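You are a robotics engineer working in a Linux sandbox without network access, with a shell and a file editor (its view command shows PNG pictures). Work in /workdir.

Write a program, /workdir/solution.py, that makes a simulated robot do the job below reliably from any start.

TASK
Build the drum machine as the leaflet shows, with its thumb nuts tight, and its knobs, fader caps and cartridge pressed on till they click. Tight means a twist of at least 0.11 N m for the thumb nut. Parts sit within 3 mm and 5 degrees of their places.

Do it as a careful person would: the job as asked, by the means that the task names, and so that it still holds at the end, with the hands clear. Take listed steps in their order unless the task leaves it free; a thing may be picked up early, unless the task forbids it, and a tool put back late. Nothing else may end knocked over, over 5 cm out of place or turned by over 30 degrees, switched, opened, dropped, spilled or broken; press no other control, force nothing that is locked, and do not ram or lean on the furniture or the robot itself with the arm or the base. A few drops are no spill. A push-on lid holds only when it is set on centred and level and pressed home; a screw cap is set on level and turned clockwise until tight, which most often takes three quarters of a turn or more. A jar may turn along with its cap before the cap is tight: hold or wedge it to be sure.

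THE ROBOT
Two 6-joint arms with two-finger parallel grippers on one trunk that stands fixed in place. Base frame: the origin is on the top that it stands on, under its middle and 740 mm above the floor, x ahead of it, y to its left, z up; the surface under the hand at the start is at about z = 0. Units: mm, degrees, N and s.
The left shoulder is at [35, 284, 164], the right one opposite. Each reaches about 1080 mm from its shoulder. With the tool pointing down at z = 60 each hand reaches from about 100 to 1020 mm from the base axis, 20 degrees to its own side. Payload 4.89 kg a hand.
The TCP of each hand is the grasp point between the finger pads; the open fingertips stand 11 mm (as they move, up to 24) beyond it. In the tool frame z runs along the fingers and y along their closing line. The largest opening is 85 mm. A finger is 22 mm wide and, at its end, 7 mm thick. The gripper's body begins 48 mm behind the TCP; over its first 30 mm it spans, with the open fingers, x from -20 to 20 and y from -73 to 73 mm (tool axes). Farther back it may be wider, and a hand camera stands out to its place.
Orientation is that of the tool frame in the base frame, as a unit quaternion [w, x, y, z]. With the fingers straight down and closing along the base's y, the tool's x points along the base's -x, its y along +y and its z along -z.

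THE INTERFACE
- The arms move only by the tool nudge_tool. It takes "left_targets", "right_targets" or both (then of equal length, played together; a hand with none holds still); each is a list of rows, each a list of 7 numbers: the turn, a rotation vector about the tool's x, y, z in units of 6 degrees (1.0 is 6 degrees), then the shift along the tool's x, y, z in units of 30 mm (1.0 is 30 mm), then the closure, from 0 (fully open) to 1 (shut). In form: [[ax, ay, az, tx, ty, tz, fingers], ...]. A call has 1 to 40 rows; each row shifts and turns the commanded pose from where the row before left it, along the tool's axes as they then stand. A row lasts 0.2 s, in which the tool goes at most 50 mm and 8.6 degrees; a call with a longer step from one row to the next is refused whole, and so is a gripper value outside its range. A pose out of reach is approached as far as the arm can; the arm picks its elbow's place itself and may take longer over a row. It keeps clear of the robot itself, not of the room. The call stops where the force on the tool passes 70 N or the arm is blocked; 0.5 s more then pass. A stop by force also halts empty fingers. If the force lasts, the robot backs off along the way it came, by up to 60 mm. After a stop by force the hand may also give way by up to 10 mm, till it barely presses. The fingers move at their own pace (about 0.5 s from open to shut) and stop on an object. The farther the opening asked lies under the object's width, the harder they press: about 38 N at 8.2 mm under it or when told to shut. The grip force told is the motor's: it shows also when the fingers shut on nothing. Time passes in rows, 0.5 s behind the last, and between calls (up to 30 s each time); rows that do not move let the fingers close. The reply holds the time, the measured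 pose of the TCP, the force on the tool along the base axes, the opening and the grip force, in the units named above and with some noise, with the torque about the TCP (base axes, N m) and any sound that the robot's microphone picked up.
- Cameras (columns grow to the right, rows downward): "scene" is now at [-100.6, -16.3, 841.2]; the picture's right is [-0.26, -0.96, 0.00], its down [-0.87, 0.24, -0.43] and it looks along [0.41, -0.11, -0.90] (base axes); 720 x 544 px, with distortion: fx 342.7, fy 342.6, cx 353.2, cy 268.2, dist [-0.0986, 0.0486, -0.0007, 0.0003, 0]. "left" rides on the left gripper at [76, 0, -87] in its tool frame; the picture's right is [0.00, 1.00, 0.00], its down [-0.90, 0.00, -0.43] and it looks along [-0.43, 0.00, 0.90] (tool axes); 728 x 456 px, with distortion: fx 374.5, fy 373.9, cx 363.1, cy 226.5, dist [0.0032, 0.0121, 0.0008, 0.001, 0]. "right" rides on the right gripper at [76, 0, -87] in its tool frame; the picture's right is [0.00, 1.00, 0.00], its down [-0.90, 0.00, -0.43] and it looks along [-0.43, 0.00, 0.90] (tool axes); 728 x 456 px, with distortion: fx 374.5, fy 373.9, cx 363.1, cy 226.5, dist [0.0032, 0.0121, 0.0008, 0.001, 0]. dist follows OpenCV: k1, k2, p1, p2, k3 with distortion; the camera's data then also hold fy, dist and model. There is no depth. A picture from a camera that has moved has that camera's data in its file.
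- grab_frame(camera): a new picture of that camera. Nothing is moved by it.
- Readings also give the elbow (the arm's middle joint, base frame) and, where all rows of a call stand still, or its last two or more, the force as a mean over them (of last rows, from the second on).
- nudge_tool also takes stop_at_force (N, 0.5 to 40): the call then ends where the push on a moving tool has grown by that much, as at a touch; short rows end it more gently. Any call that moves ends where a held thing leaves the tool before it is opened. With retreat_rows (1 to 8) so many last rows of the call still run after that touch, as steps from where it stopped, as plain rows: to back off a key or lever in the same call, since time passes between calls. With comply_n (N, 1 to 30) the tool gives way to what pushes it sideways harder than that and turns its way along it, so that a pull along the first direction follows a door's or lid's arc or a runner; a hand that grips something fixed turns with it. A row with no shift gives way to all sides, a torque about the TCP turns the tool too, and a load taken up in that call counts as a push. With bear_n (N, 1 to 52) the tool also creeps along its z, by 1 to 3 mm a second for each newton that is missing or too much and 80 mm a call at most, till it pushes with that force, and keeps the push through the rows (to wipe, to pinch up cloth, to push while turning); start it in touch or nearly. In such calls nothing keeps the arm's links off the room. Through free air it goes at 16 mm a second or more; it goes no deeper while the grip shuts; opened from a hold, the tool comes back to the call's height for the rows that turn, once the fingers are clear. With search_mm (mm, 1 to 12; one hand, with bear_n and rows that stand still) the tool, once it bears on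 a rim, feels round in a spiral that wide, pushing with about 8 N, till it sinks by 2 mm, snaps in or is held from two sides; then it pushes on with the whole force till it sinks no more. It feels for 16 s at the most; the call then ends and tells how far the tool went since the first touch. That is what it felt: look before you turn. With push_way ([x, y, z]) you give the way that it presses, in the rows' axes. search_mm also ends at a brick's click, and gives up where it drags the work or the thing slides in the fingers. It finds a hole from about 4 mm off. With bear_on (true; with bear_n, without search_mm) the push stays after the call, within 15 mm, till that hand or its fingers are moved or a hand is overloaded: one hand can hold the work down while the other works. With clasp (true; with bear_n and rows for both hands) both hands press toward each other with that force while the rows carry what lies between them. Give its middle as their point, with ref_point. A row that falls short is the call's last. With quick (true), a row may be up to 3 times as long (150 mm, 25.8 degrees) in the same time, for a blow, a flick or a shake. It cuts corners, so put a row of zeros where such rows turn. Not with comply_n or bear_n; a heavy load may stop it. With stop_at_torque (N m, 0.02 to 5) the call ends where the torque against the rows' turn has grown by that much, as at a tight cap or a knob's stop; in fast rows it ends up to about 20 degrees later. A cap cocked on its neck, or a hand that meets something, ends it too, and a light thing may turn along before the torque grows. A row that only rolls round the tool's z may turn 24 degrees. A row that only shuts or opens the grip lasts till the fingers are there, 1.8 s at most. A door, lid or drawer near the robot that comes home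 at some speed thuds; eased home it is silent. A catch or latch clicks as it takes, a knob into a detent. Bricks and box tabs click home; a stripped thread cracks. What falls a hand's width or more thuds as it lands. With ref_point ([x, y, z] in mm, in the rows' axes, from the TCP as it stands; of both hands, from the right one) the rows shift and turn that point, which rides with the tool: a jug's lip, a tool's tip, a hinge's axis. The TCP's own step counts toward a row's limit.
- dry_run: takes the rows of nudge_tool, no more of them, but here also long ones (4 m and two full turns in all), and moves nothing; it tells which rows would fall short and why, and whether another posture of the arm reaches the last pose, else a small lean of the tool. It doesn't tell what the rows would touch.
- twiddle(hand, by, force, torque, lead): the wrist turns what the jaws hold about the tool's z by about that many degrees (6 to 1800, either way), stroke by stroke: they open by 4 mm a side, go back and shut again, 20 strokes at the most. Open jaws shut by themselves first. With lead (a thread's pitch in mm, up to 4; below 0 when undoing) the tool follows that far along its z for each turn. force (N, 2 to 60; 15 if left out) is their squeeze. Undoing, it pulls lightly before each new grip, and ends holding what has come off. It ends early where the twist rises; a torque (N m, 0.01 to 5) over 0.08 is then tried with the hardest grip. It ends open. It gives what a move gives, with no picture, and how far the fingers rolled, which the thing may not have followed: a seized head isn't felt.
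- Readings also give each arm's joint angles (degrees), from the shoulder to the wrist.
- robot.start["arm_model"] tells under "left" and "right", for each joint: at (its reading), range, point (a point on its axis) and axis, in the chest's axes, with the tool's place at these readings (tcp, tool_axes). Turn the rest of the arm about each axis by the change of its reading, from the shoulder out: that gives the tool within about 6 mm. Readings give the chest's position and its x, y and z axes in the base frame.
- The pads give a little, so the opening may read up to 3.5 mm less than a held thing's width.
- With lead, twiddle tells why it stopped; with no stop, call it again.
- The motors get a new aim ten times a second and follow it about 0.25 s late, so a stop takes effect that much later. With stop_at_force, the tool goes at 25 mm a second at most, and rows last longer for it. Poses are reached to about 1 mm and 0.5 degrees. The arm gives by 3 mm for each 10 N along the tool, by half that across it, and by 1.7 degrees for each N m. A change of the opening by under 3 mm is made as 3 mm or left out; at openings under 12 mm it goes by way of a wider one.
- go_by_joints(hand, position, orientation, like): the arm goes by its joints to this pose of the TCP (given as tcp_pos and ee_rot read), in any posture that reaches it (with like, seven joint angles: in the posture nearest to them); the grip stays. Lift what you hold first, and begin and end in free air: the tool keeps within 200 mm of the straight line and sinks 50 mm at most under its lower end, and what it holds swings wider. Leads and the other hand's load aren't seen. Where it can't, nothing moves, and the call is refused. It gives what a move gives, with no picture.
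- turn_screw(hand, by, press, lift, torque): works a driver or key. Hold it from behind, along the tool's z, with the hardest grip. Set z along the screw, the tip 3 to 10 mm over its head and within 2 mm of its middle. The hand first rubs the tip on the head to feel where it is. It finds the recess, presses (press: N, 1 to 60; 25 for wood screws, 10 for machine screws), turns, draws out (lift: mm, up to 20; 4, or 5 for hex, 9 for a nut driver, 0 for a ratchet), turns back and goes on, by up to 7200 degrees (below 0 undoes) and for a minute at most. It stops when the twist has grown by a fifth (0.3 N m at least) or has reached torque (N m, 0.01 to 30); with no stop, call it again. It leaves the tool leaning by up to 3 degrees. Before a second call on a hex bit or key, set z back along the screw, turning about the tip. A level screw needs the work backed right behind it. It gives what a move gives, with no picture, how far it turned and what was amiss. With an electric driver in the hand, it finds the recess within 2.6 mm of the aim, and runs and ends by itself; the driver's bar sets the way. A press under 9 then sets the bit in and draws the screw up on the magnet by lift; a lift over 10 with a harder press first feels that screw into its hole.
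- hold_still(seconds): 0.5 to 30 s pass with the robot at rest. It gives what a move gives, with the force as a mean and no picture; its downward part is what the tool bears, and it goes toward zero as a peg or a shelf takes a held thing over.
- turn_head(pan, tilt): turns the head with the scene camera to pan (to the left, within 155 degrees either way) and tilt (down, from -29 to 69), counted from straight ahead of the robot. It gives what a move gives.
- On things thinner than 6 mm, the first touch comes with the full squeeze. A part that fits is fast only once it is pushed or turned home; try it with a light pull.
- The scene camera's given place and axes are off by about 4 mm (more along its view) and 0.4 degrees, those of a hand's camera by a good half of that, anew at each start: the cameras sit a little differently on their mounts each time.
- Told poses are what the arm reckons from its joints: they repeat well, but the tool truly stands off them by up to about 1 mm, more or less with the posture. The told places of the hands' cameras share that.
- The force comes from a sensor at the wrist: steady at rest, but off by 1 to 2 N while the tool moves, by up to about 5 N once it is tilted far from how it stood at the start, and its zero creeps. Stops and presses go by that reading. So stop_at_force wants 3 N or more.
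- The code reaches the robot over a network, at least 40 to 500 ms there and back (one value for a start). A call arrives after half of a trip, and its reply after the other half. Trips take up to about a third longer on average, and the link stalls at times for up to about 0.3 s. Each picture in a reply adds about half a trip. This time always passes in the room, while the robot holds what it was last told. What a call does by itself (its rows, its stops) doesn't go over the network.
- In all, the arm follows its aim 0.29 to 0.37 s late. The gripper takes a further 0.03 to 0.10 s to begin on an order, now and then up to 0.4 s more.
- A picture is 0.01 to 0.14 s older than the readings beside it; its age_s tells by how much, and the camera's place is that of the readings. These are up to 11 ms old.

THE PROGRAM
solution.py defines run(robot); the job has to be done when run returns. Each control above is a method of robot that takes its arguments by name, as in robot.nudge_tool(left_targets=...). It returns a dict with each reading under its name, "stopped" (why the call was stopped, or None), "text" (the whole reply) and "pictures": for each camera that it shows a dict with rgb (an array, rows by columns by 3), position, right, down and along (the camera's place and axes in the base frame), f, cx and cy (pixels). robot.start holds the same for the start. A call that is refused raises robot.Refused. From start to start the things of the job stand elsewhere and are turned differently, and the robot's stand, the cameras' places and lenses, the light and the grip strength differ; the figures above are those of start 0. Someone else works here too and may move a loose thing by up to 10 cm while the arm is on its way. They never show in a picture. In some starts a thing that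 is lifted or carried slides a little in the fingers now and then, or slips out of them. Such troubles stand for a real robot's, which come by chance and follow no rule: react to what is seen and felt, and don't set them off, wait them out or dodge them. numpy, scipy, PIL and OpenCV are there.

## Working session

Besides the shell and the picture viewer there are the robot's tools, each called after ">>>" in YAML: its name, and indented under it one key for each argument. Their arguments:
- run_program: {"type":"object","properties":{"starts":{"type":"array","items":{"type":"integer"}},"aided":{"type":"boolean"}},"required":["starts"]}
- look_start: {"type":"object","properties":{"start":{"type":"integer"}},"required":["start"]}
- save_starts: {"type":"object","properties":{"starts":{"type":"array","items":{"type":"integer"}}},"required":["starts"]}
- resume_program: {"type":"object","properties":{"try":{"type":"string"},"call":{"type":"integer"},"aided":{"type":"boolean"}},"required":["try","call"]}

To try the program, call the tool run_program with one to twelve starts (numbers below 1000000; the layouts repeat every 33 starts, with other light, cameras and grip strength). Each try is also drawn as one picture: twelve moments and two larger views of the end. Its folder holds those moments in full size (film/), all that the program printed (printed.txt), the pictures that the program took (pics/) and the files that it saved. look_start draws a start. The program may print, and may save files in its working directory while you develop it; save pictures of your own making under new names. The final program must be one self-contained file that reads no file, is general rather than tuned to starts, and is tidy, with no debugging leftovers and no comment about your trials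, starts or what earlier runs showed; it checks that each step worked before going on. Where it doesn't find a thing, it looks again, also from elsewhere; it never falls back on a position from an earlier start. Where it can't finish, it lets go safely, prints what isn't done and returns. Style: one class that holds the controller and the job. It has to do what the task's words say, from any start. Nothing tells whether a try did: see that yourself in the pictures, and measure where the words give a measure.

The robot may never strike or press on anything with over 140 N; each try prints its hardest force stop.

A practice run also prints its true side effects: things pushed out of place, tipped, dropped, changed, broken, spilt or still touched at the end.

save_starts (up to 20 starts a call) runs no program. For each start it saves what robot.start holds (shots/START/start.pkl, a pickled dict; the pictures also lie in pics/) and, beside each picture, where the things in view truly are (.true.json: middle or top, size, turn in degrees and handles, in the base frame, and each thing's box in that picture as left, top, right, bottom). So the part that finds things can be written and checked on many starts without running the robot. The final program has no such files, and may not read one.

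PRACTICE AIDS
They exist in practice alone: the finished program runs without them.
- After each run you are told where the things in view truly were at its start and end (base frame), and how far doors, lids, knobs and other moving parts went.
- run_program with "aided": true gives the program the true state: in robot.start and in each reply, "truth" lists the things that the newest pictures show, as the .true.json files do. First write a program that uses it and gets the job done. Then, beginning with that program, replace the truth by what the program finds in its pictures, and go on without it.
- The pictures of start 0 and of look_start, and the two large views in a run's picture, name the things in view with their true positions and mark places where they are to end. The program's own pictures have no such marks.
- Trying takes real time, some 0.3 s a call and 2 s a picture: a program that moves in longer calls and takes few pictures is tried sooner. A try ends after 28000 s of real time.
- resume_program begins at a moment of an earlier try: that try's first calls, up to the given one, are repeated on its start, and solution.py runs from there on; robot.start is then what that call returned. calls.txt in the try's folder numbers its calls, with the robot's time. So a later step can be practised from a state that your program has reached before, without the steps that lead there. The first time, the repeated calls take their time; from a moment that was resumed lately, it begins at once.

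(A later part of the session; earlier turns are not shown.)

```bash
cd /workdir && ls && wc -l src/*.py && cat build.sh
```

```text
__pycache__
build.sh
dev.py
e.py
e1.py
e2.py
fing.pkl
fitlib.py
geo.py
lib0.py
lib1.py
m1.py
m2.py
m3.py
m4.py
m5.py
m6.py
m7.py
m7b.py
mock.py
mounts.pkl
pics
runs
shots
solution.py
src
start0
t1.py
t10.py
t11.py
t12.py
t13.py
t14.py
t15.py
t16.py
t17.py
t2.py
t3.py
t4.py
t5.py
t6.py
t7.py
t8.py
t9.py
view
  162 src/a_geom.py
   59 src/b_body.py
  235 src/c_see.py
  147 src/d_kit.py
  304 src/e_room.py
  226 src/f_robot.py
  249 src/g_job.py
   73 src/x_debug.py
 1455 total
#!/bin/bash
# build.sh                      -> final
# build.sh dev [run:state|-] [until] [script.py]
cd /workdir
cat src/[a-g]_*.py > solution.py
if [ "$1" = dev ]; then
  cat src/x_debug.py >> solution.py
  echo "VERBOSE=${V:-0};CUT=${CUT:-70};UNTIL=${3:-99}" >> solution.py
  if [ -n "$2" ] && [ "$2" != - ]; then
    f=$(ls runs/${2%%:*}*/state_${2##*:}.b64); echo "STATE='$(cat $f)'" >> solution.py
    python3 -c "import pickle,zlib,base64;print('resume','$f',pickle.loads(zlib.decompress(base64.b64decode(open('$f').read())))['n'])"
  else echo "STATE=None" >> solution.py; fi
  [ -n "$4" ] && cat $4 >> solution.py
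fi
python3 -m py_compile solution.py
```

```bash
cd /workdir && cat src/f_robot.py
```

```text
# ---------------------------------------------------------------- the controller and the job

SURVEY = (("right", 400, -270, 0), ("right", 330, -560, -90), ("right", 250, -190, 180),
          ("left", 400, 140, 0), ("left", 250, 150, 180))
SEARCH = (("right", 440, -40, 0), ("left", 440, 120, 40), ("right", 430, -400, -30), ("left", 380, 300, 0),
          ("right", 330, -120, 90), ("left", 300, 60, -90), ("right", 300, -700, -90), ("left", 240, 20, 0),
          ("right", 240, -120, 0), ("right", 400, -560, 0))


class DrumMachineBuilder:
    """Drives the two arms and builds the drum machine."""

    def __init__(self, robot):
        self.robot, self.reading, self.sounds = robot, robot.start, ""
        self.aim = {hand: self.tool(hand) for hand in HANDS}
        self.opening = dict.fromkeys(HANDS, 85.0)
        self.mount, self.wood = {}, {}
        self.bare = np.zeros(MAP_SIZE, bool)
        self.case = self.panel = None
        self.panel_on = False
        self.loose, self.fitted = [], []

    # ------------------------------------------------------------ moving

    def tool(self, hand):
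        w, x, y, z = self.reading[hand + "_ee_rot"]
        pose = shift(*self.reading[hand + "_tcp_pos"])
        pose[:3, :3] = Rotation.from_quat([x, y, z, w]).as_matrix()
        return pose

    def width(self, hand):
        return self.reading[hand + "_width"]

    def listen(self, reading):
        self.reading = reading
        self.sounds += str(reading.get("heard", ""))

    def move(self, hand, poses, opening=None, step=45.0, angle=8.0, **options):
        """Moves through the poses and tells whether the hand got to the last one unhindered."""
        if opening is not None:
            self.opening[hand] = opening
        steps = steps_along(self.aim[hand], poses, step, angle) or [self.aim[hand]]
        for first in range(0, len(steps), 39):
            path = [self.aim[hand], *steps[first:first + 39]]
            rows = [row_between(a, b, self.opening[hand]) for a, b in zip(path, path[1:] + path[-1:])]
            self.listen(self.robot.nudge_tool(**{hand + "_targets": rows}, **options))
            if not (self.reading["stopped"] or options or self.is_at(hand, path[-1], 2)):
                self.note("lag", *apart(path[-1], self.tool(hand)))
                self.listen(self.robot.nudge_tool(**{hand + "_targets": rows[-1:] * 2}))
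                self.note("then", *apart(path[-1], self.tool(hand)))
            if self.reading["stopped"] or "bear_n" in options or not self.is_at(hand, path[-1], 4):
                self.aim[hand] = self.tool(hand)
                return False
            self.aim[hand] = path[-1]
        return True

    def is_at(self, hand, pose, tolerance):
        return max(apart(pose, self.tool(hand))) < tolerance

    def grip(self, hand, opening):
        self.move(hand, [], opening)

    def feel(self, hand, goal, force=6.0, slack=0.0):
        """Goes slowly toward goal and tells whether it got there without a touch.

        A stop further than slack from the goal counts only if it comes again at the same place."""
        force += lean(goal) / 25
        left = np.inf
        for _ in range(4):
            if self.move(hand, [goal], step=5.0, angle=2.0, stop_at_force=force):
                return True
            before, left = left, apart(goal, self.aim[hand])[0]
            if left < slack or before - left < 1.5:
                break
        return False

    def line_up(self, hand, goal):
        """Goes to goal by feel and takes out the sideways error that the joints leave."""
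        if not self.feel(hand, goal):
            return False
        for _ in range(3):
            error = (goal - self.tool(hand))[:2, 3]
            if np.linalg.norm(error) < 0.25:
                break
            self.move(hand, [shift(*0.8 * error) @ self.aim[hand]])
        return True

    def rise(self, hand, height=CARRY):
        if self.aim[hand][2, 3] < height - 1:
            self.move(hand, [raised(self.aim[hand], 6), at_height(self.aim[hand], height)], step=25.0)

    def make_way(self, hand, poses):
        """Parks the other arm where it is clear of this one at these poses."""
        other = other_hand(hand)
        body = body_at(hand, [pose for pose in poses if arm_joints(hand, pose) is not None])
        merits = [min(gap(body, parked), 40) + 15 * (apart(self.aim[other], park)[0] < 10)
                  for park, parked in zip(PARKS[other], PARKED_BODIES[other])]
        park = PARKS[other][int(np.argmax(merits))]
        if apart(self.aim[other], park)[0] >= 10:
            self.rise(other)
            self.fly(other, park)

    def fly(self, hand, goal, **pace):
        start, room = self.aim[hand], self.room()
        stops = [start, goal]
        if abs(start[2, 3] - goal[2, 3]) > 100 and min(start[2, 3], goal[2, 3]) < 280:
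            stops.insert(1, at_height(min(stops, key=lambda pose: pose[2, 3]), 280))
        poses = [pose for a, b in zip(stops, stops[1:]) for pose in way_through_air(hand, a, b, room, 30)]
        return self.move(hand, poses, **pace)

    def travel(self, hand, goal, opening=None, then=()):
        """Takes the hand through the air to goal; then lists the poses that it is to reach from there."""
        self.make_way(hand, [goal, *then, *(route(hand, self.aim[hand], goal) or [])])
        held = self.width(hand) if opening is None else 0.0
        for _ in range(2):
            arrived = self.fly(hand, goal, opening=opening)
            if self.width(hand) < held - 4:
                return False
            if arrived:
                self.aim[hand] = nudged(goal, 0.5 * np.r_[(inverse(goal) @ self.tool(hand))[:3, 3],
                                                          rotvec(inverse(goal) @ self.tool(hand))])
                return True
            self.rise(hand, 260)
        return False

    # ------------------------------------------------------------ seeing

    def look(self, hand):
        picture = self.robot.grab_frame(camera=hand)["pictures"][hand]
        tool = told_pose(picture) @ inverse(MOUNT)
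        tool[:3, 3] = self.reading[hand + "_tcp_pos"]
        view = make_view(picture, tool @ self.mount.get(hand, MOUNT))
        view.tool, view.hidden = tool, covered(view, placed(tool, hand_blocks(self.width(hand))))
        self.wood[hand] = weigh_colours(view, self.wood.get(hand))
        return view

    def unit_blocks(self):
        blocks = [] if self.case is None else placed(self.case, CASE_BLOCKS + self.fitted_blocks())
        return blocks + ([] if self.panel is None else placed(self.panel, PANEL_BLOCKS))

    def fitted_blocks(self):
        return [corners for part in self.fitted for corners in placed(part.pose, SHAPES[part.kind])]

    def room(self, without=None):
        """The map of heights; a loose part, or the panel, that is to be taken is left out."""
        things = [(part, part_blocks(part)) for part in self.loose]
        things += [] if self.case is None else [(self.case, placed(self.case, CASE_BLOCKS + self.fitted_blocks()))]
        things += [] if self.panel is None else [(self.panel, placed(self.panel, PANEL_BLOCKS))]
        return map_room(self.bare, [corners for thing, blocks in things for corners in blocks if thing is not without],
                        [corners for thing, blocks in things for corners in blocks])

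    def take_stock(self, view):
        """Brings the map and the list of loose parts up to date with a view."""
        bare = bare_table(view)
        self.bare |= bare
        taken = spread_out(stamp(self.unit_blocks()), 4)
        for part in self.loose:
            part.seen = False
        for found in find_parts(view):
            spot = cells(found.pose[None, :3, 3])
            if sample(taken, spot, 1).item() > 0 or found.merit < 0.45:
                continue
            near = [part for part in self.loose if part.colour == found.colour and not part.seen
                    and apart(part.pose, found.pose)[0] < 20]
            if not near:
                self.loose.append(found)
            part = near[0] if near else found
            if found.oriented and not part.oriented:
                part.pose, part.oriented = nearest_alike(part.kind, part.pose, found.pose), True
            if found.scale > 0.8 * part.scale or apart(part.pose, found.pose)[0] > 5:
                vars(part).update(vars(found), oriented=part.oriented,
                                  pose=nearest_alike(found.kind, found.pose, part.pose))
            part.seen = True
        self.loose = [part for part in self.loose if part.seen or sample(
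            bare, cells(apply(part.pose, block(3, 3, 5, 9)))).mean() < 0.8]

    def scout(self, hand, x, y, yaw):
        """Looks over the table from on high."""
        if not self.travel(hand, flat(x, y, yaw, 330) @ DOWN, 0):
            return
        view = self.look(hand)
        if not self.panel_on:
            case, panel = find_unit(view, CASE_EDGES, 24), find_unit(view, PANEL_EDGES, PANEL_THICKNESS)
            self.case = case.pose if case else self.case
            self.panel = panel.pose if panel else self.panel
        self.take_stock(view)

    def search(self, what, found, near=()):
        """Looks from one place after another, first at the points in near, till found() holds."""
        close = [("left" if y > 100 else "right", np.clip(x - 110, 250, 400), y, 0) for x, y in near]
        for place in (*close, *SEARCH, *SURVEY):
            if found():
                return
            self.scout(*place)
        if not found():
            raise RuntimeError(f"{what} was not found")

    def find_case(self, view, held=()):
        """Measures the case, or the panel on it, in a view; tells whether that worked."""
        edges, height = (PANEL_EDGES, PANEL_SEAT) if self.panel_on else (CASE_EDGES, 0.0)
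        hidden = view.hidden | covered(view, placed(self.case, self.fitted_blocks()) + list(held))
        fit = fit_edges(view, edges, raised(self.case, height), [3, 3, 1.5, 0.2, 0.2, 1], hidden=hidden)
        if fit.share < 0.55 or fit.count < 60:
            fit = find_unit(view, edges, height + PANEL_THICKNESS if self.panel_on else 24)
        if fit is None:
            return False
        self.case = raised(fit.pose, -height)
        if self.panel_on:
            self.panel = fit.pose
        return True

    def calibrate(self, hand):
        """Finds how the hand's camera sits on it, from views of the case from four sides."""
        room, sightings = self.room(), []
        poses = [min((self.case @ flat(x, y, yaw, 170) @ DOWN for x in (0, -60, 60, -110, 110) for y in (0, 40)),
                     key=lambda pose: pose_cost(hand, pose, 0, room)) for yaw in (20, 110, 200, 290)]
        poses = [pose for pose in poses if pose_cost(hand, pose, 0, room) < 60]
        for pose in sorted(poses, key=lambda pose: arm_joints(hand, pose)[5]):
            if self.travel(hand, pose, 0):
                view = self.look(hand)
                if self.find_case(view):
                    sightings.append((view.tool, inverse(view.pose) @ self.case))
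                self.take_stock(view)
        self.mount[hand] = fit_mount(sightings) if sightings else MOUNT
```

```bash
cd /workdir && cat src/g_job.py
```

```text
    # ------------------------------------------------------------ handling a part

    def plan_part(self, part, seat):
        """A plan that takes the part to its seat or, where that is better, first to a free spot on the table."""
        room, kind = self.room(without=part), part.kind
        idle = [hand for hand in HANDS if self.aim[hand][2, 3] > 500]
        goals = [(goal, 0) for goal in (alike(kind, self.case @ seat) if kind != "cartridge" else [self.case @ seat])]

        def direct(part):
            if kind == "nut":
                return (plan_carry(part, upright_grips(kind, [0]), goals, room, idle, (0, 40, 80, 120, 160))
                        or plan_carry(part, upright_grips(kind, [0]), goals, room, idle, (0, 40)))
            return plan_carry(part, upright_grips(kind), goals, room, idle)

        if lean(part.pose) > 30:
            return plan_standing_up(part, room, idle)
        plan = direct(part)
        if plan is not None:
            plan.seat = inverse(self.case) @ plan.goal
        if plan is None or plan.cost > 20:
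            relay = plan_carry(part, upright_grips(kind), set_down_poses(kind, free_spots(room)), room, idle)
            onward = relay and direct(SimpleNamespace(pose=relay.goal))
            if onward:
                relay.cost += onward.cost + 15
                return cheapest([plan, relay])
        return plan

    def take(self, plan):
        """Looks at the part from close by and picks it up; tells whether it is in the hand."""
        hand, part, opening = plan.hand, plan.part, plan.width + 12
        if hand not in self.mount:
            self.calibrate(hand)
        before = part.pose
        if not self.travel(hand, at_height(before @ plan.grip, CARRY), opening, [before @ plan.grip]):
            return False
        self.take_stock(self.look(hand))
        if not part.seen:
            self.forget(part)
            return False
        pick, (distance, angle) = part.pose @ plan.grip, apart(before, part.pose)
        if distance > 8 or angle > 15 or pose_cost(hand, pick, opening, self.room(part)) > plan.pick_cost + 15:
            return False
        self.move(hand, [at_height(pick, CARRY - 25)])
        if self.line_up(hand, pick):
            plan.grip = inverse(part.pose) @ self.tool(hand)
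            plan.grip[:3, 3] -= plan.grip[:3, 1] * (plan.grip[:3, 1] @ plan.grip[:3, 3])
            self.grip(hand, 0)
            if self.holds(plan):
                self.forget(part)
                self.rise(hand)
                return True
            self.grip(hand, opening)
        self.rise(hand)
        return False

    def forget(self, part):
        self.loose = [other for other in self.loose if other is not part]

    def holds(self, plan):
        return -4 < self.width(plan.hand) - plan.width < 2

    def bring(self, plan, goal):
        """Carries the held part to above goal; tells whether it got there."""
        pose = goal @ plan.grip
        return self.holds(plan) and self.travel(plan.hand, at_height(pose, CARRY), then=[pose]) and self.holds(plan)

    def let_go(self, plan):
        self.grip(plan.hand, plan.width + 6)
        self.rise(plan.hand)

    def set_down(self, plan):
        """Sets the held part on the table at the plan's goal."""
        hand, pose = plan.hand, plan.goal @ plan.grip
        if self.bring(plan, plan.goal):
            self.move(hand, [raised(pose, 65)])
            self.feel(hand, raised(pose, -1), slack=4)
            self.let_go(plan)
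            plan.part.pose = plan.goal if lean(plan.goal) > 45 else flat(*plan.goal[:2, 3], heading(plan.goal))
            plan.part.scale = 0.0
            self.loose.append(plan.part)

    def sight_held(self, plan, view):
        """Measures how the part sits in the fingers."""
        blocks = placed(inverse(plan.grip), SHAPES[plan.part.kind])
        return fit_edges(view, blocks, view.tool, [1.0, 0.3, 3.0, 0.2, 0.5, 0.2], (14, 8, 5, 3, 2, 2),
                         paint=paint_of(view, plan.part.colour))

    def bear(self, hand, force, **options):
        """Presses straight down."""
        way = [float(value) for value in -self.aim[hand][2, :3]]
        self.move(hand, [self.aim[hand]] * 5, bear_n=force, push_way=way, **options)

    def insert(self, plan):
        """Feels the held part into its fit; tells whether it went in."""
        hand, rule, goal = plan.hand, KINDS[plan.part.kind], self.case @ plan.seat @ plan.grip
        self.move(hand, [at_height(goal, CARRY - 20)])
        self.line_up(hand, raised(goal, rule.rim + 8))
        self.feel(hand, raised(self.aim[hand], -rule.rim - 11), 5, slack=rule.rest + 6)
        self.note(plan.part.kind, self.tool(hand)[2, 3] - goal[2, 3])
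        if not rule.snaps and self.tool(hand)[2, 3] < goal[2, 3] + rule.rest + 2.5:
            return True
        self.bear(hand, 25 if rule.snaps else 8, search_mm=3)
        self.note("after", self.tool(hand)[2, 3] - goal[2, 3])
        held = "two sides" in (self.reading["stopped"] or "")
        return held or "snap" in self.sounds or self.tool(hand)[2, 3] < goal[2, 3] + rule.rest + 2.5

    def screw_down(self, plan):
        """Turns the nut on its stud till the twist rises; tells whether it did."""
        hand = plan.hand
        self.grip(hand, plan.width + 8)
        self.line_up(hand, at_height(self.tool(hand), (self.case @ plan.seat @ plan.grip)[2, 3] + KINDS["nut"].rest))
        for turns, torque in ((5, 0.2), (2, 0.2), (1, 0.16), (1, 0.14)):
            self.listen(self.robot.twiddle(hand=hand, by=360 * turns, lead=0.8, torque=torque))
            self.aim[hand], self.opening[hand] = self.tool(hand), self.width(hand)
            if "torque asked" in (self.reading["stopped"] or ""):
                return True
        return False

    def touch_top(self, plan):
        """Sets the shut fingertips on the part and gives how far its top stands over where it belongs."""
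        hand, top = plan.hand, np.vstack(SHAPES[plan.part.kind])[:, 2].max()
        pose = self.aim[hand].copy()
        pose[:3, 3] = apply(self.case @ plan.seat, [0, 0, top]) - tip_reach(0) * pose[:3, 2]
        self.move(hand, [raised(self.aim[hand], 26), raised(pose, 14)], step=15.0)
        self.grip(hand, 0)
        self.feel(hand, raised(pose, -5), 4, slack=7)
        self.note("top", self.tool(hand)[2, 3] - pose[2, 3])
        return self.tool(hand)[2, 3] - pose[2, 3]

    def put_on(self, plan):
        """Takes the held part to its seat on the machine and makes it fast; tells whether that worked."""
        hand, kind = plan.hand, plan.part.kind
        for _ in range(2):
            if not self.bring(plan, self.case @ plan.seat):
                return False
            view = self.look(hand)
            self.find_case(view, placed(view.tool @ inverse(plan.grip), SHAPES[kind]))
            self.sight_held(plan, view)
            self.sounds = ""
            if self.insert(plan):
                break
            self.rise(hand)
        else:
            raise RuntimeError("stuck")
        if kind == "nut":
            self.screw_down(plan)
        self.grip(hand, plan.width + 6)
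        self.touch_top(plan)
        if KINDS[kind].snaps and "snap" not in self.sounds:
            self.bear(hand, 32)
            self.move(hand, [raised(self.aim[hand], 20)])
            self.touch_top(plan)
        self.rise(hand)
        self.fitted.append(SimpleNamespace(kind=kind, colour=plan.part.colour, pose=plan.seat))
        self.look(hand)
        return True

    def fit_part(self, kind, colour, seat):
        def known():
            return [part for part in self.loose if (part.kind, part.colour) == (kind, colour)]

        def ready():
            return [part for part in known() if part.oriented]

        for _ in range(10):
            self.search(f"a {colour} {kind}", ready, [part.pose[:2, 3] for part in known()])
            standing = [part for part in ready() if lean(part.pose) < 30]
            plan = (cheapest(self.plan_part(part, seat) for part in standing)
                    or cheapest(self.plan_part(part, seat) for part in ready() if lean(part.pose) >= 30))
            if plan is None:
                raise RuntimeError(f"no hand can carry the {colour} {kind}")
            if not self.take(plan):
                continue
            if plan.seat is None:
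                self.set_down(plan)
            elif self.put_on(plan):
                return
        raise RuntimeError(f"the {colour} {kind} did not go on")

    # ------------------------------------------------------------ the panel

    def find_panel(self, view):
        """Measures the loose panel in a view; tells whether that worked."""
        fit = fit_edges(view, PANEL_EDGES, self.panel, [3, 3, 1.5, 0.2, 0.2, 1])
        if fit.share < 0.6 or fit.count < 60:
            fit = find_unit(view, PANEL_EDGES, PANEL_THICKNESS)
        self.panel = fit.pose if fit else None
        return fit is not None

    def panel_in_hand(self, hand, grip):
        """The tool's pose on the held panel as the camera shows it, or None."""
        view = self.look(hand)
        fit = fit_edges(view, moved_edges(inverse(grip), PANEL_EDGES), view.tool, [3, 1, 3, 2, 2, 1], (12, 8, 5, 3, 2, 2))
        return grip @ inverse(fit.pose) @ view.tool if fit.share > 0.55 and fit.count > 60 else None

    def fit_panel(self):
        self.search("the panel", lambda: self.panel is not None)
        plan = plan_panel(self.panel, raised(self.case, PANEL_SEAT), self.room(without=self.panel))
        hand = plan.hand
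        if hand not in self.mount:
            self.calibrate(hand)
        self.travel(hand, at_height(self.case @ plan.grip, CARRY), 30)
        self.find_case(self.look(hand))
        self.travel(hand, at_height(self.panel @ plan.grip, CARRY), 30, [pose @ plan.grip for pose in plan.way])
        self.find_panel(self.look(hand))
        pick = flat(*self.panel[:2, 3], heading(self.panel)) @ plan.grip
        self.move(hand, [at_height(pick, CARRY - 25)])
        self.line_up(hand, pick)
        self.grip(hand, 0)
        self.move(hand, [raised(self.aim[hand], PANEL_CARRY)], step=10.0)
        grip = self.panel_in_hand(hand, plan.grip)
        self.move(hand, [pose @ grip for pose in plan.way[:-1]] + [raised(self.case, PANEL_CARRY) @ grip], step=25.0, angle=5.0)
        grip = self.panel_in_hand(hand, grip)
        goal = flat(*self.case[:2, 3], heading(self.case), self.case[2, 3] + PANEL_SEAT) @ grip
        self.line_up(hand, raised(goal, 21))
        self.feel(hand, raised(self.aim[hand], -25), 6)
        self.grip(hand, 18)
        self.rise(hand)
        self.panel_on = True
        self.find_case(self.look(hand))

    # ------------------------------------------------------------ the job

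    def survey(self):
        for hand in HANDS:
            back = self.aim[hand].copy()
            back[0, 3], back[2, 3] = min(back[0, 3], 420), 380
            self.move(hand, [back], 0)
        for place in SURVEY:
            self.scout(*place)
        self.search("the case", lambda: self.case is not None)

    def steps(self):
        yield "survey", self.survey
        for (x, colour), y in itertools.product(zip(COLUMNS, COLOURS), WELL_ROWS):
            yield f"{colour} pad", functools.partial(self.fit_part, "pad", colour, shift(x, y, BOARD))
        yield "panel", self.fit_panel
        for x, y in STUDS:
            yield "thumb nut", functools.partial(self.fit_part, "nut", "yellow", shift(x, y, 37))
        for x, colour in zip(COLUMNS, COLOURS):
            yield f"{colour} knob", functools.partial(self.fit_part, "knob", colour, shift(x, POT_ROW, 38))
        for x, y in LEVERS:
            yield "fader cap", functools.partial(self.fit_part, "cap", "black", flat(x, y, 90, 38))
        yield "cartridge", functools.partial(self.fit_part, "cartridge", "orange", shift(*SOCKET, 17))


def run(robot):
    DrumMachineBuilder(robot).build()
```

```bash
cd /workdir && cat src/a_geom.py src/b_body.py
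```

```text
import functools
import itertools
from types import SimpleNamespace

import cv2
import numpy as np
from scipy.ndimage import gaussian_filter1d
from scipy.optimize import least_squares
from scipy.spatial.transform import Rotation


# ---------------------------------------------------------------- poses (4 x 4, mm and degrees)

def shift(x=0.0, y=0.0, z=0.0):
    pose = np.eye(4)
    pose[:3, 3] = x, y, z
    return pose


def turn(x=0.0, y=0.0, z=0.0):
    """The turn by a rotation vector."""
    pose = np.eye(4)
    pose[:3, :3] = cv2.Rodrigues(np.radians([x, y, z], dtype=float))[0]
    return pose


def flat(x, y, yaw, z=0.0):
    return shift(x, y, z) @ turn(z=yaw)


def inverse(pose):
    return np.linalg.inv(pose)


def apply(pose, points):
    return np.asarray(points, float) @ pose[:3, :3].T + pose[:3, 3]


def rotvec(pose):
    return Rotation.from_matrix(pose[:3, :3]).as_rotvec(degrees=True)


def heading(pose):
    return np.degrees(np.arctan2(pose[1, 0], pose[0, 0]))


def lean(pose):
    """The angle between the pose's z axis and the vertical."""
    return np.degrees(np.arccos(min(1.0, abs(pose[2, 2]))))


def apart(a, b):
    """The distance and the angle between two poses."""
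    return np.linalg.norm(a[:3, 3] - b[:3, 3]), np.linalg.norm(rotvec(inverse(a) @ b))


def raised(pose, dz):
    return shift(z=dz) @ pose


def at_height(pose, z):
    return raised(pose, z - pose[2, 3])


def unit(v):
    return v / (np.linalg.norm(v, axis=-1, keepdims=True) + 1e-12)


def wrap(angle):
    return (angle + 180.0) % 360.0 - 180.0


DOWN = turn(y=180)


# ---------------------------------------------------------------- the arms
# The left arm mirrors the right one, so all of this is worked out for the right arm.

HANDS = ("right", "left")
ARM_BASE = np.array([60.0, -420.0, 164.0])
UPPER_ARM, FOREARM, WRIST_SIDE, WRIST_LINK, TOOL_LENGTH = 425.0, 392.0, 134.0, 100.0, 242.0
JOINT_RANGE = np.array([[-168, 168], [-93, 110], [12, 162], [-64, 271], [20, 160], [-171, 171]])
MIRROR = np.diag([1.0, -1.0, 1.0, 1.0])
UP = np.array([0.0, 0.0, 1.0])


def as_right(hand, pose):
    return pose if hand == "right" else MIRROR @ pose @ MIRROR


def arm_links(joints):
    """Points along the right arm, its sideways axis and its tool pose."""
    pan, lift, elbow, pitch, swing, roll = np.radians(joints)
    ahead, side = np.array([np.cos(pan), np.sin(pan), 0]), np.array([-np.sin(pan), np.cos(pan), 0])

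    def along(angle):
        return np.sin(angle) * ahead + np.cos(angle) * UP

    bend = ARM_BASE + UPPER_ARM * along(lift)
    wrist = bend + FOREARM * along(lift + elbow)
    link = along(lift + elbow - pitch + np.pi / 2)
    centre = wrist + WRIST_SIDE * side + WRIST_LINK * link
    z = np.sin(swing) * np.cross(side, link) + np.cos(swing) * side
    x = -np.cos(roll) * link - np.sin(roll) * np.cross(z, link)
    tool = np.eye(4)
    tool[:3] = np.column_stack([x, np.cross(z, x), z, centre + TOOL_LENGTH * z])
    return SimpleNamespace(bend=bend, wrist=wrist, link=link, centre=centre, side=side, tool=tool)


def arm_joints(hand, pose):
    """The joint angles (elbow up) that give this tool pose, or None."""
    pose = as_right(hand, pose)
    x, z = pose[:3, 0], pose[:3, 2]
    centre = pose[:3, 3] - TOOL_LENGTH * z - ARM_BASE
    radius = np.hypot(centre[0], centre[1])
    if radius < WRIST_SIDE + 10:
        return None
    pan = np.arctan2(centre[1], centre[0]) - np.arcsin(WRIST_SIDE / radius)
    ahead, side = np.array([np.cos(pan), np.sin(pan), 0]), np.array([-np.sin(pan), np.cos(pan), 0])
    link = unit(np.cross(z, side))
    wrist = centre - WRIST_LINK * link
    out, up = wrist @ ahead, wrist[2]
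    cosine = (out ** 2 + up ** 2 - UPPER_ARM ** 2 - FOREARM ** 2) / (2 * UPPER_ARM * FOREARM)
    if abs(cosine) > 1:
        return None
    elbow = np.arccos(cosine)
    lift = np.arctan2(out, up) - np.arctan2(FOREARM * np.sin(elbow), UPPER_ARM + FOREARM * cosine)
    pitch = lift + elbow + np.arctan2(link[2], link @ ahead)
    roll = np.arctan2(-x @ np.cross(z, link), -x @ link)
    return np.degrees([pan, lift, elbow, pitch, np.arccos(z @ side), roll])


def route(hand, start, end):
    """Tool poses from start to end, even in the joints and in height, or None."""
    first, last = arm_joints(hand, start), arm_joints(hand, end)
    if first is None or last is None:
        return None
    count = int(max(apart(start, end)[0] / 80, np.abs(last - first).max() / 40, abs(last[0] - first[0]) / 10)) + 1
    return [at_height(as_right(hand, arm_links(first + t * (last - first)).tool),
                      start[2, 3] + t * (end[2, 3] - start[2, 3]))
            for t in np.linspace(0, 1, count + 1)[1:]]


def steps_along(start, poses, step, angle):
    """Poses at most step and angle apart that lead from start through the given ones."""
    steps = []
    for pose in poses:
        way, spin = pose[:3, 3] - start[:3, 3], rotvec(inverse(start) @ pose)
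        count = int(max(np.linalg.norm(way) / step, np.linalg.norm(spin) / angle)) + 1
        steps += [shift(*way * t) @ start @ turn(*spin * t) for t in np.linspace(0, 1, count + 1)[1:]]
        start = pose
    return steps


def row_between(start, end, opening):
    change = inverse(start) @ end
    return [*map(float, rotvec(change) / 6), *map(float, change[:3, 3] / 30), float(np.clip(1 - opening / 85, 0, 1))]


def tip_reach(opening):
    """How far the fingertips stand beyond the TCP."""
    return np.sqrt(57.0 ** 2 - (opening / 2 - 5.6) ** 2) - 32.4


# ---------------------------------------------------------------- the robot's own bulk, as capsules

MAST = np.array([[30, 0, 0, -234, 0, 800, 15], [0, 0, 0, 0, 0, 25, 45]], float)
HAND_CAPSULES = np.array([[0, 0, -90, 0, 0, -150, 60], [0, 0, -170, 0, 0, -260, 48], [0, -60, -53, 0, 60, -53, 28],
                          [0, -42, 0, 0, 42, 0, 23], [91, -10, -98, 91, 10, -98, 14]], float)


def capsules(hand, joints):
    """The arm from the hand down to its base: rows of one end, the other end and the radius."""
    arm = arm_links(joints)
    out = np.empty((12, 7))
    out[:5, :6] = apply(arm.tool, HAND_CAPSULES[:, :6].reshape(-1, 3)).reshape(-1, 6)
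    out[:5, 6] = HAND_CAPSULES[:, 6]
    out[5:] = [[*arm.centre, *(arm.centre - 96 * arm.link), 66],
               [*(arm.wrist - 30 * arm.side), *(arm.wrist + 134 * arm.side), 50],
               [*arm.bend, *arm.wrist, 50],
               [*arm.bend, *(arm.bend + 125 * arm.side), 82],
               [*(ARM_BASE + 138 * arm.side), *(arm.bend + 138 * arm.side), 80],
               [*ARM_BASE, *(ARM_BASE + 150 * arm.side), 62],
               [*ARM_BASE[:2], 0, *ARM_BASE, 86]]
    return out if hand == "right" else out * [1, -1, 1, 1, -1, 1, 1]


def gap(first, second):
    """The least distance between two sets of capsules."""
    along = np.linspace(0, 1, 9)[:, None, None, None]
    offsets = first[:, None, :3] + along * (first[:, None, 3:6] - first[:, None, :3]) - second[:, :3]
    axes = second[:, 3:6] - second[:, :3]
    share = np.clip((offsets * axes).sum(-1) / (axes * axes).sum(-1), 0, 1)
    return (np.linalg.norm(offsets - share[..., None] * axes, axis=-1) - first[:, 6:] - second[:, 6]).min()


def own_clearance(hand, pose):
    """The room between the arm and the rest of its own side at this pose; below zero where it cannot go."""
    joints = arm_joints(hand, pose)
    if joints is None or (joints < JOINT_RANGE[:, 0]).any() or (joints > JOINT_RANGE[:, 1]).any():
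        return -1000.0
    body = capsules("right", joints)
    return min(gap(body[:7], body[9:]), gap(body[:10], MAST))


def body_at(hand, poses):
    return np.vstack([capsules(hand, arm_joints(hand, pose)) for pose in poses])


def hand_blocks(opening):
    """The fingers and their links as convex blocks in the tool frame."""
    tip, inner = tip_reach(opening), opening / 2

    def layer(half, near, far, z):
        return [(side * half, y, z) for side in (-1, 1) for y in (near, far)]

    blocks = [layer(11.3, inner, inner + 7.5, tip) + layer(11.3, inner, inner + 8, tip - 38),
              layer(8, inner + 5, inner + 12, tip - 11) + layer(14, inner + 1, inner + 19, tip - 42),
              layer(19.5, inner, inner + 18, tip - 45) + layer(15, inner + 20, inner + 33, tip - 55)
              + layer(19.5, 6, 72, -85)]
    return [np.array(block) * [1, side, 1] for block in blocks for side in (1, -1)]
```

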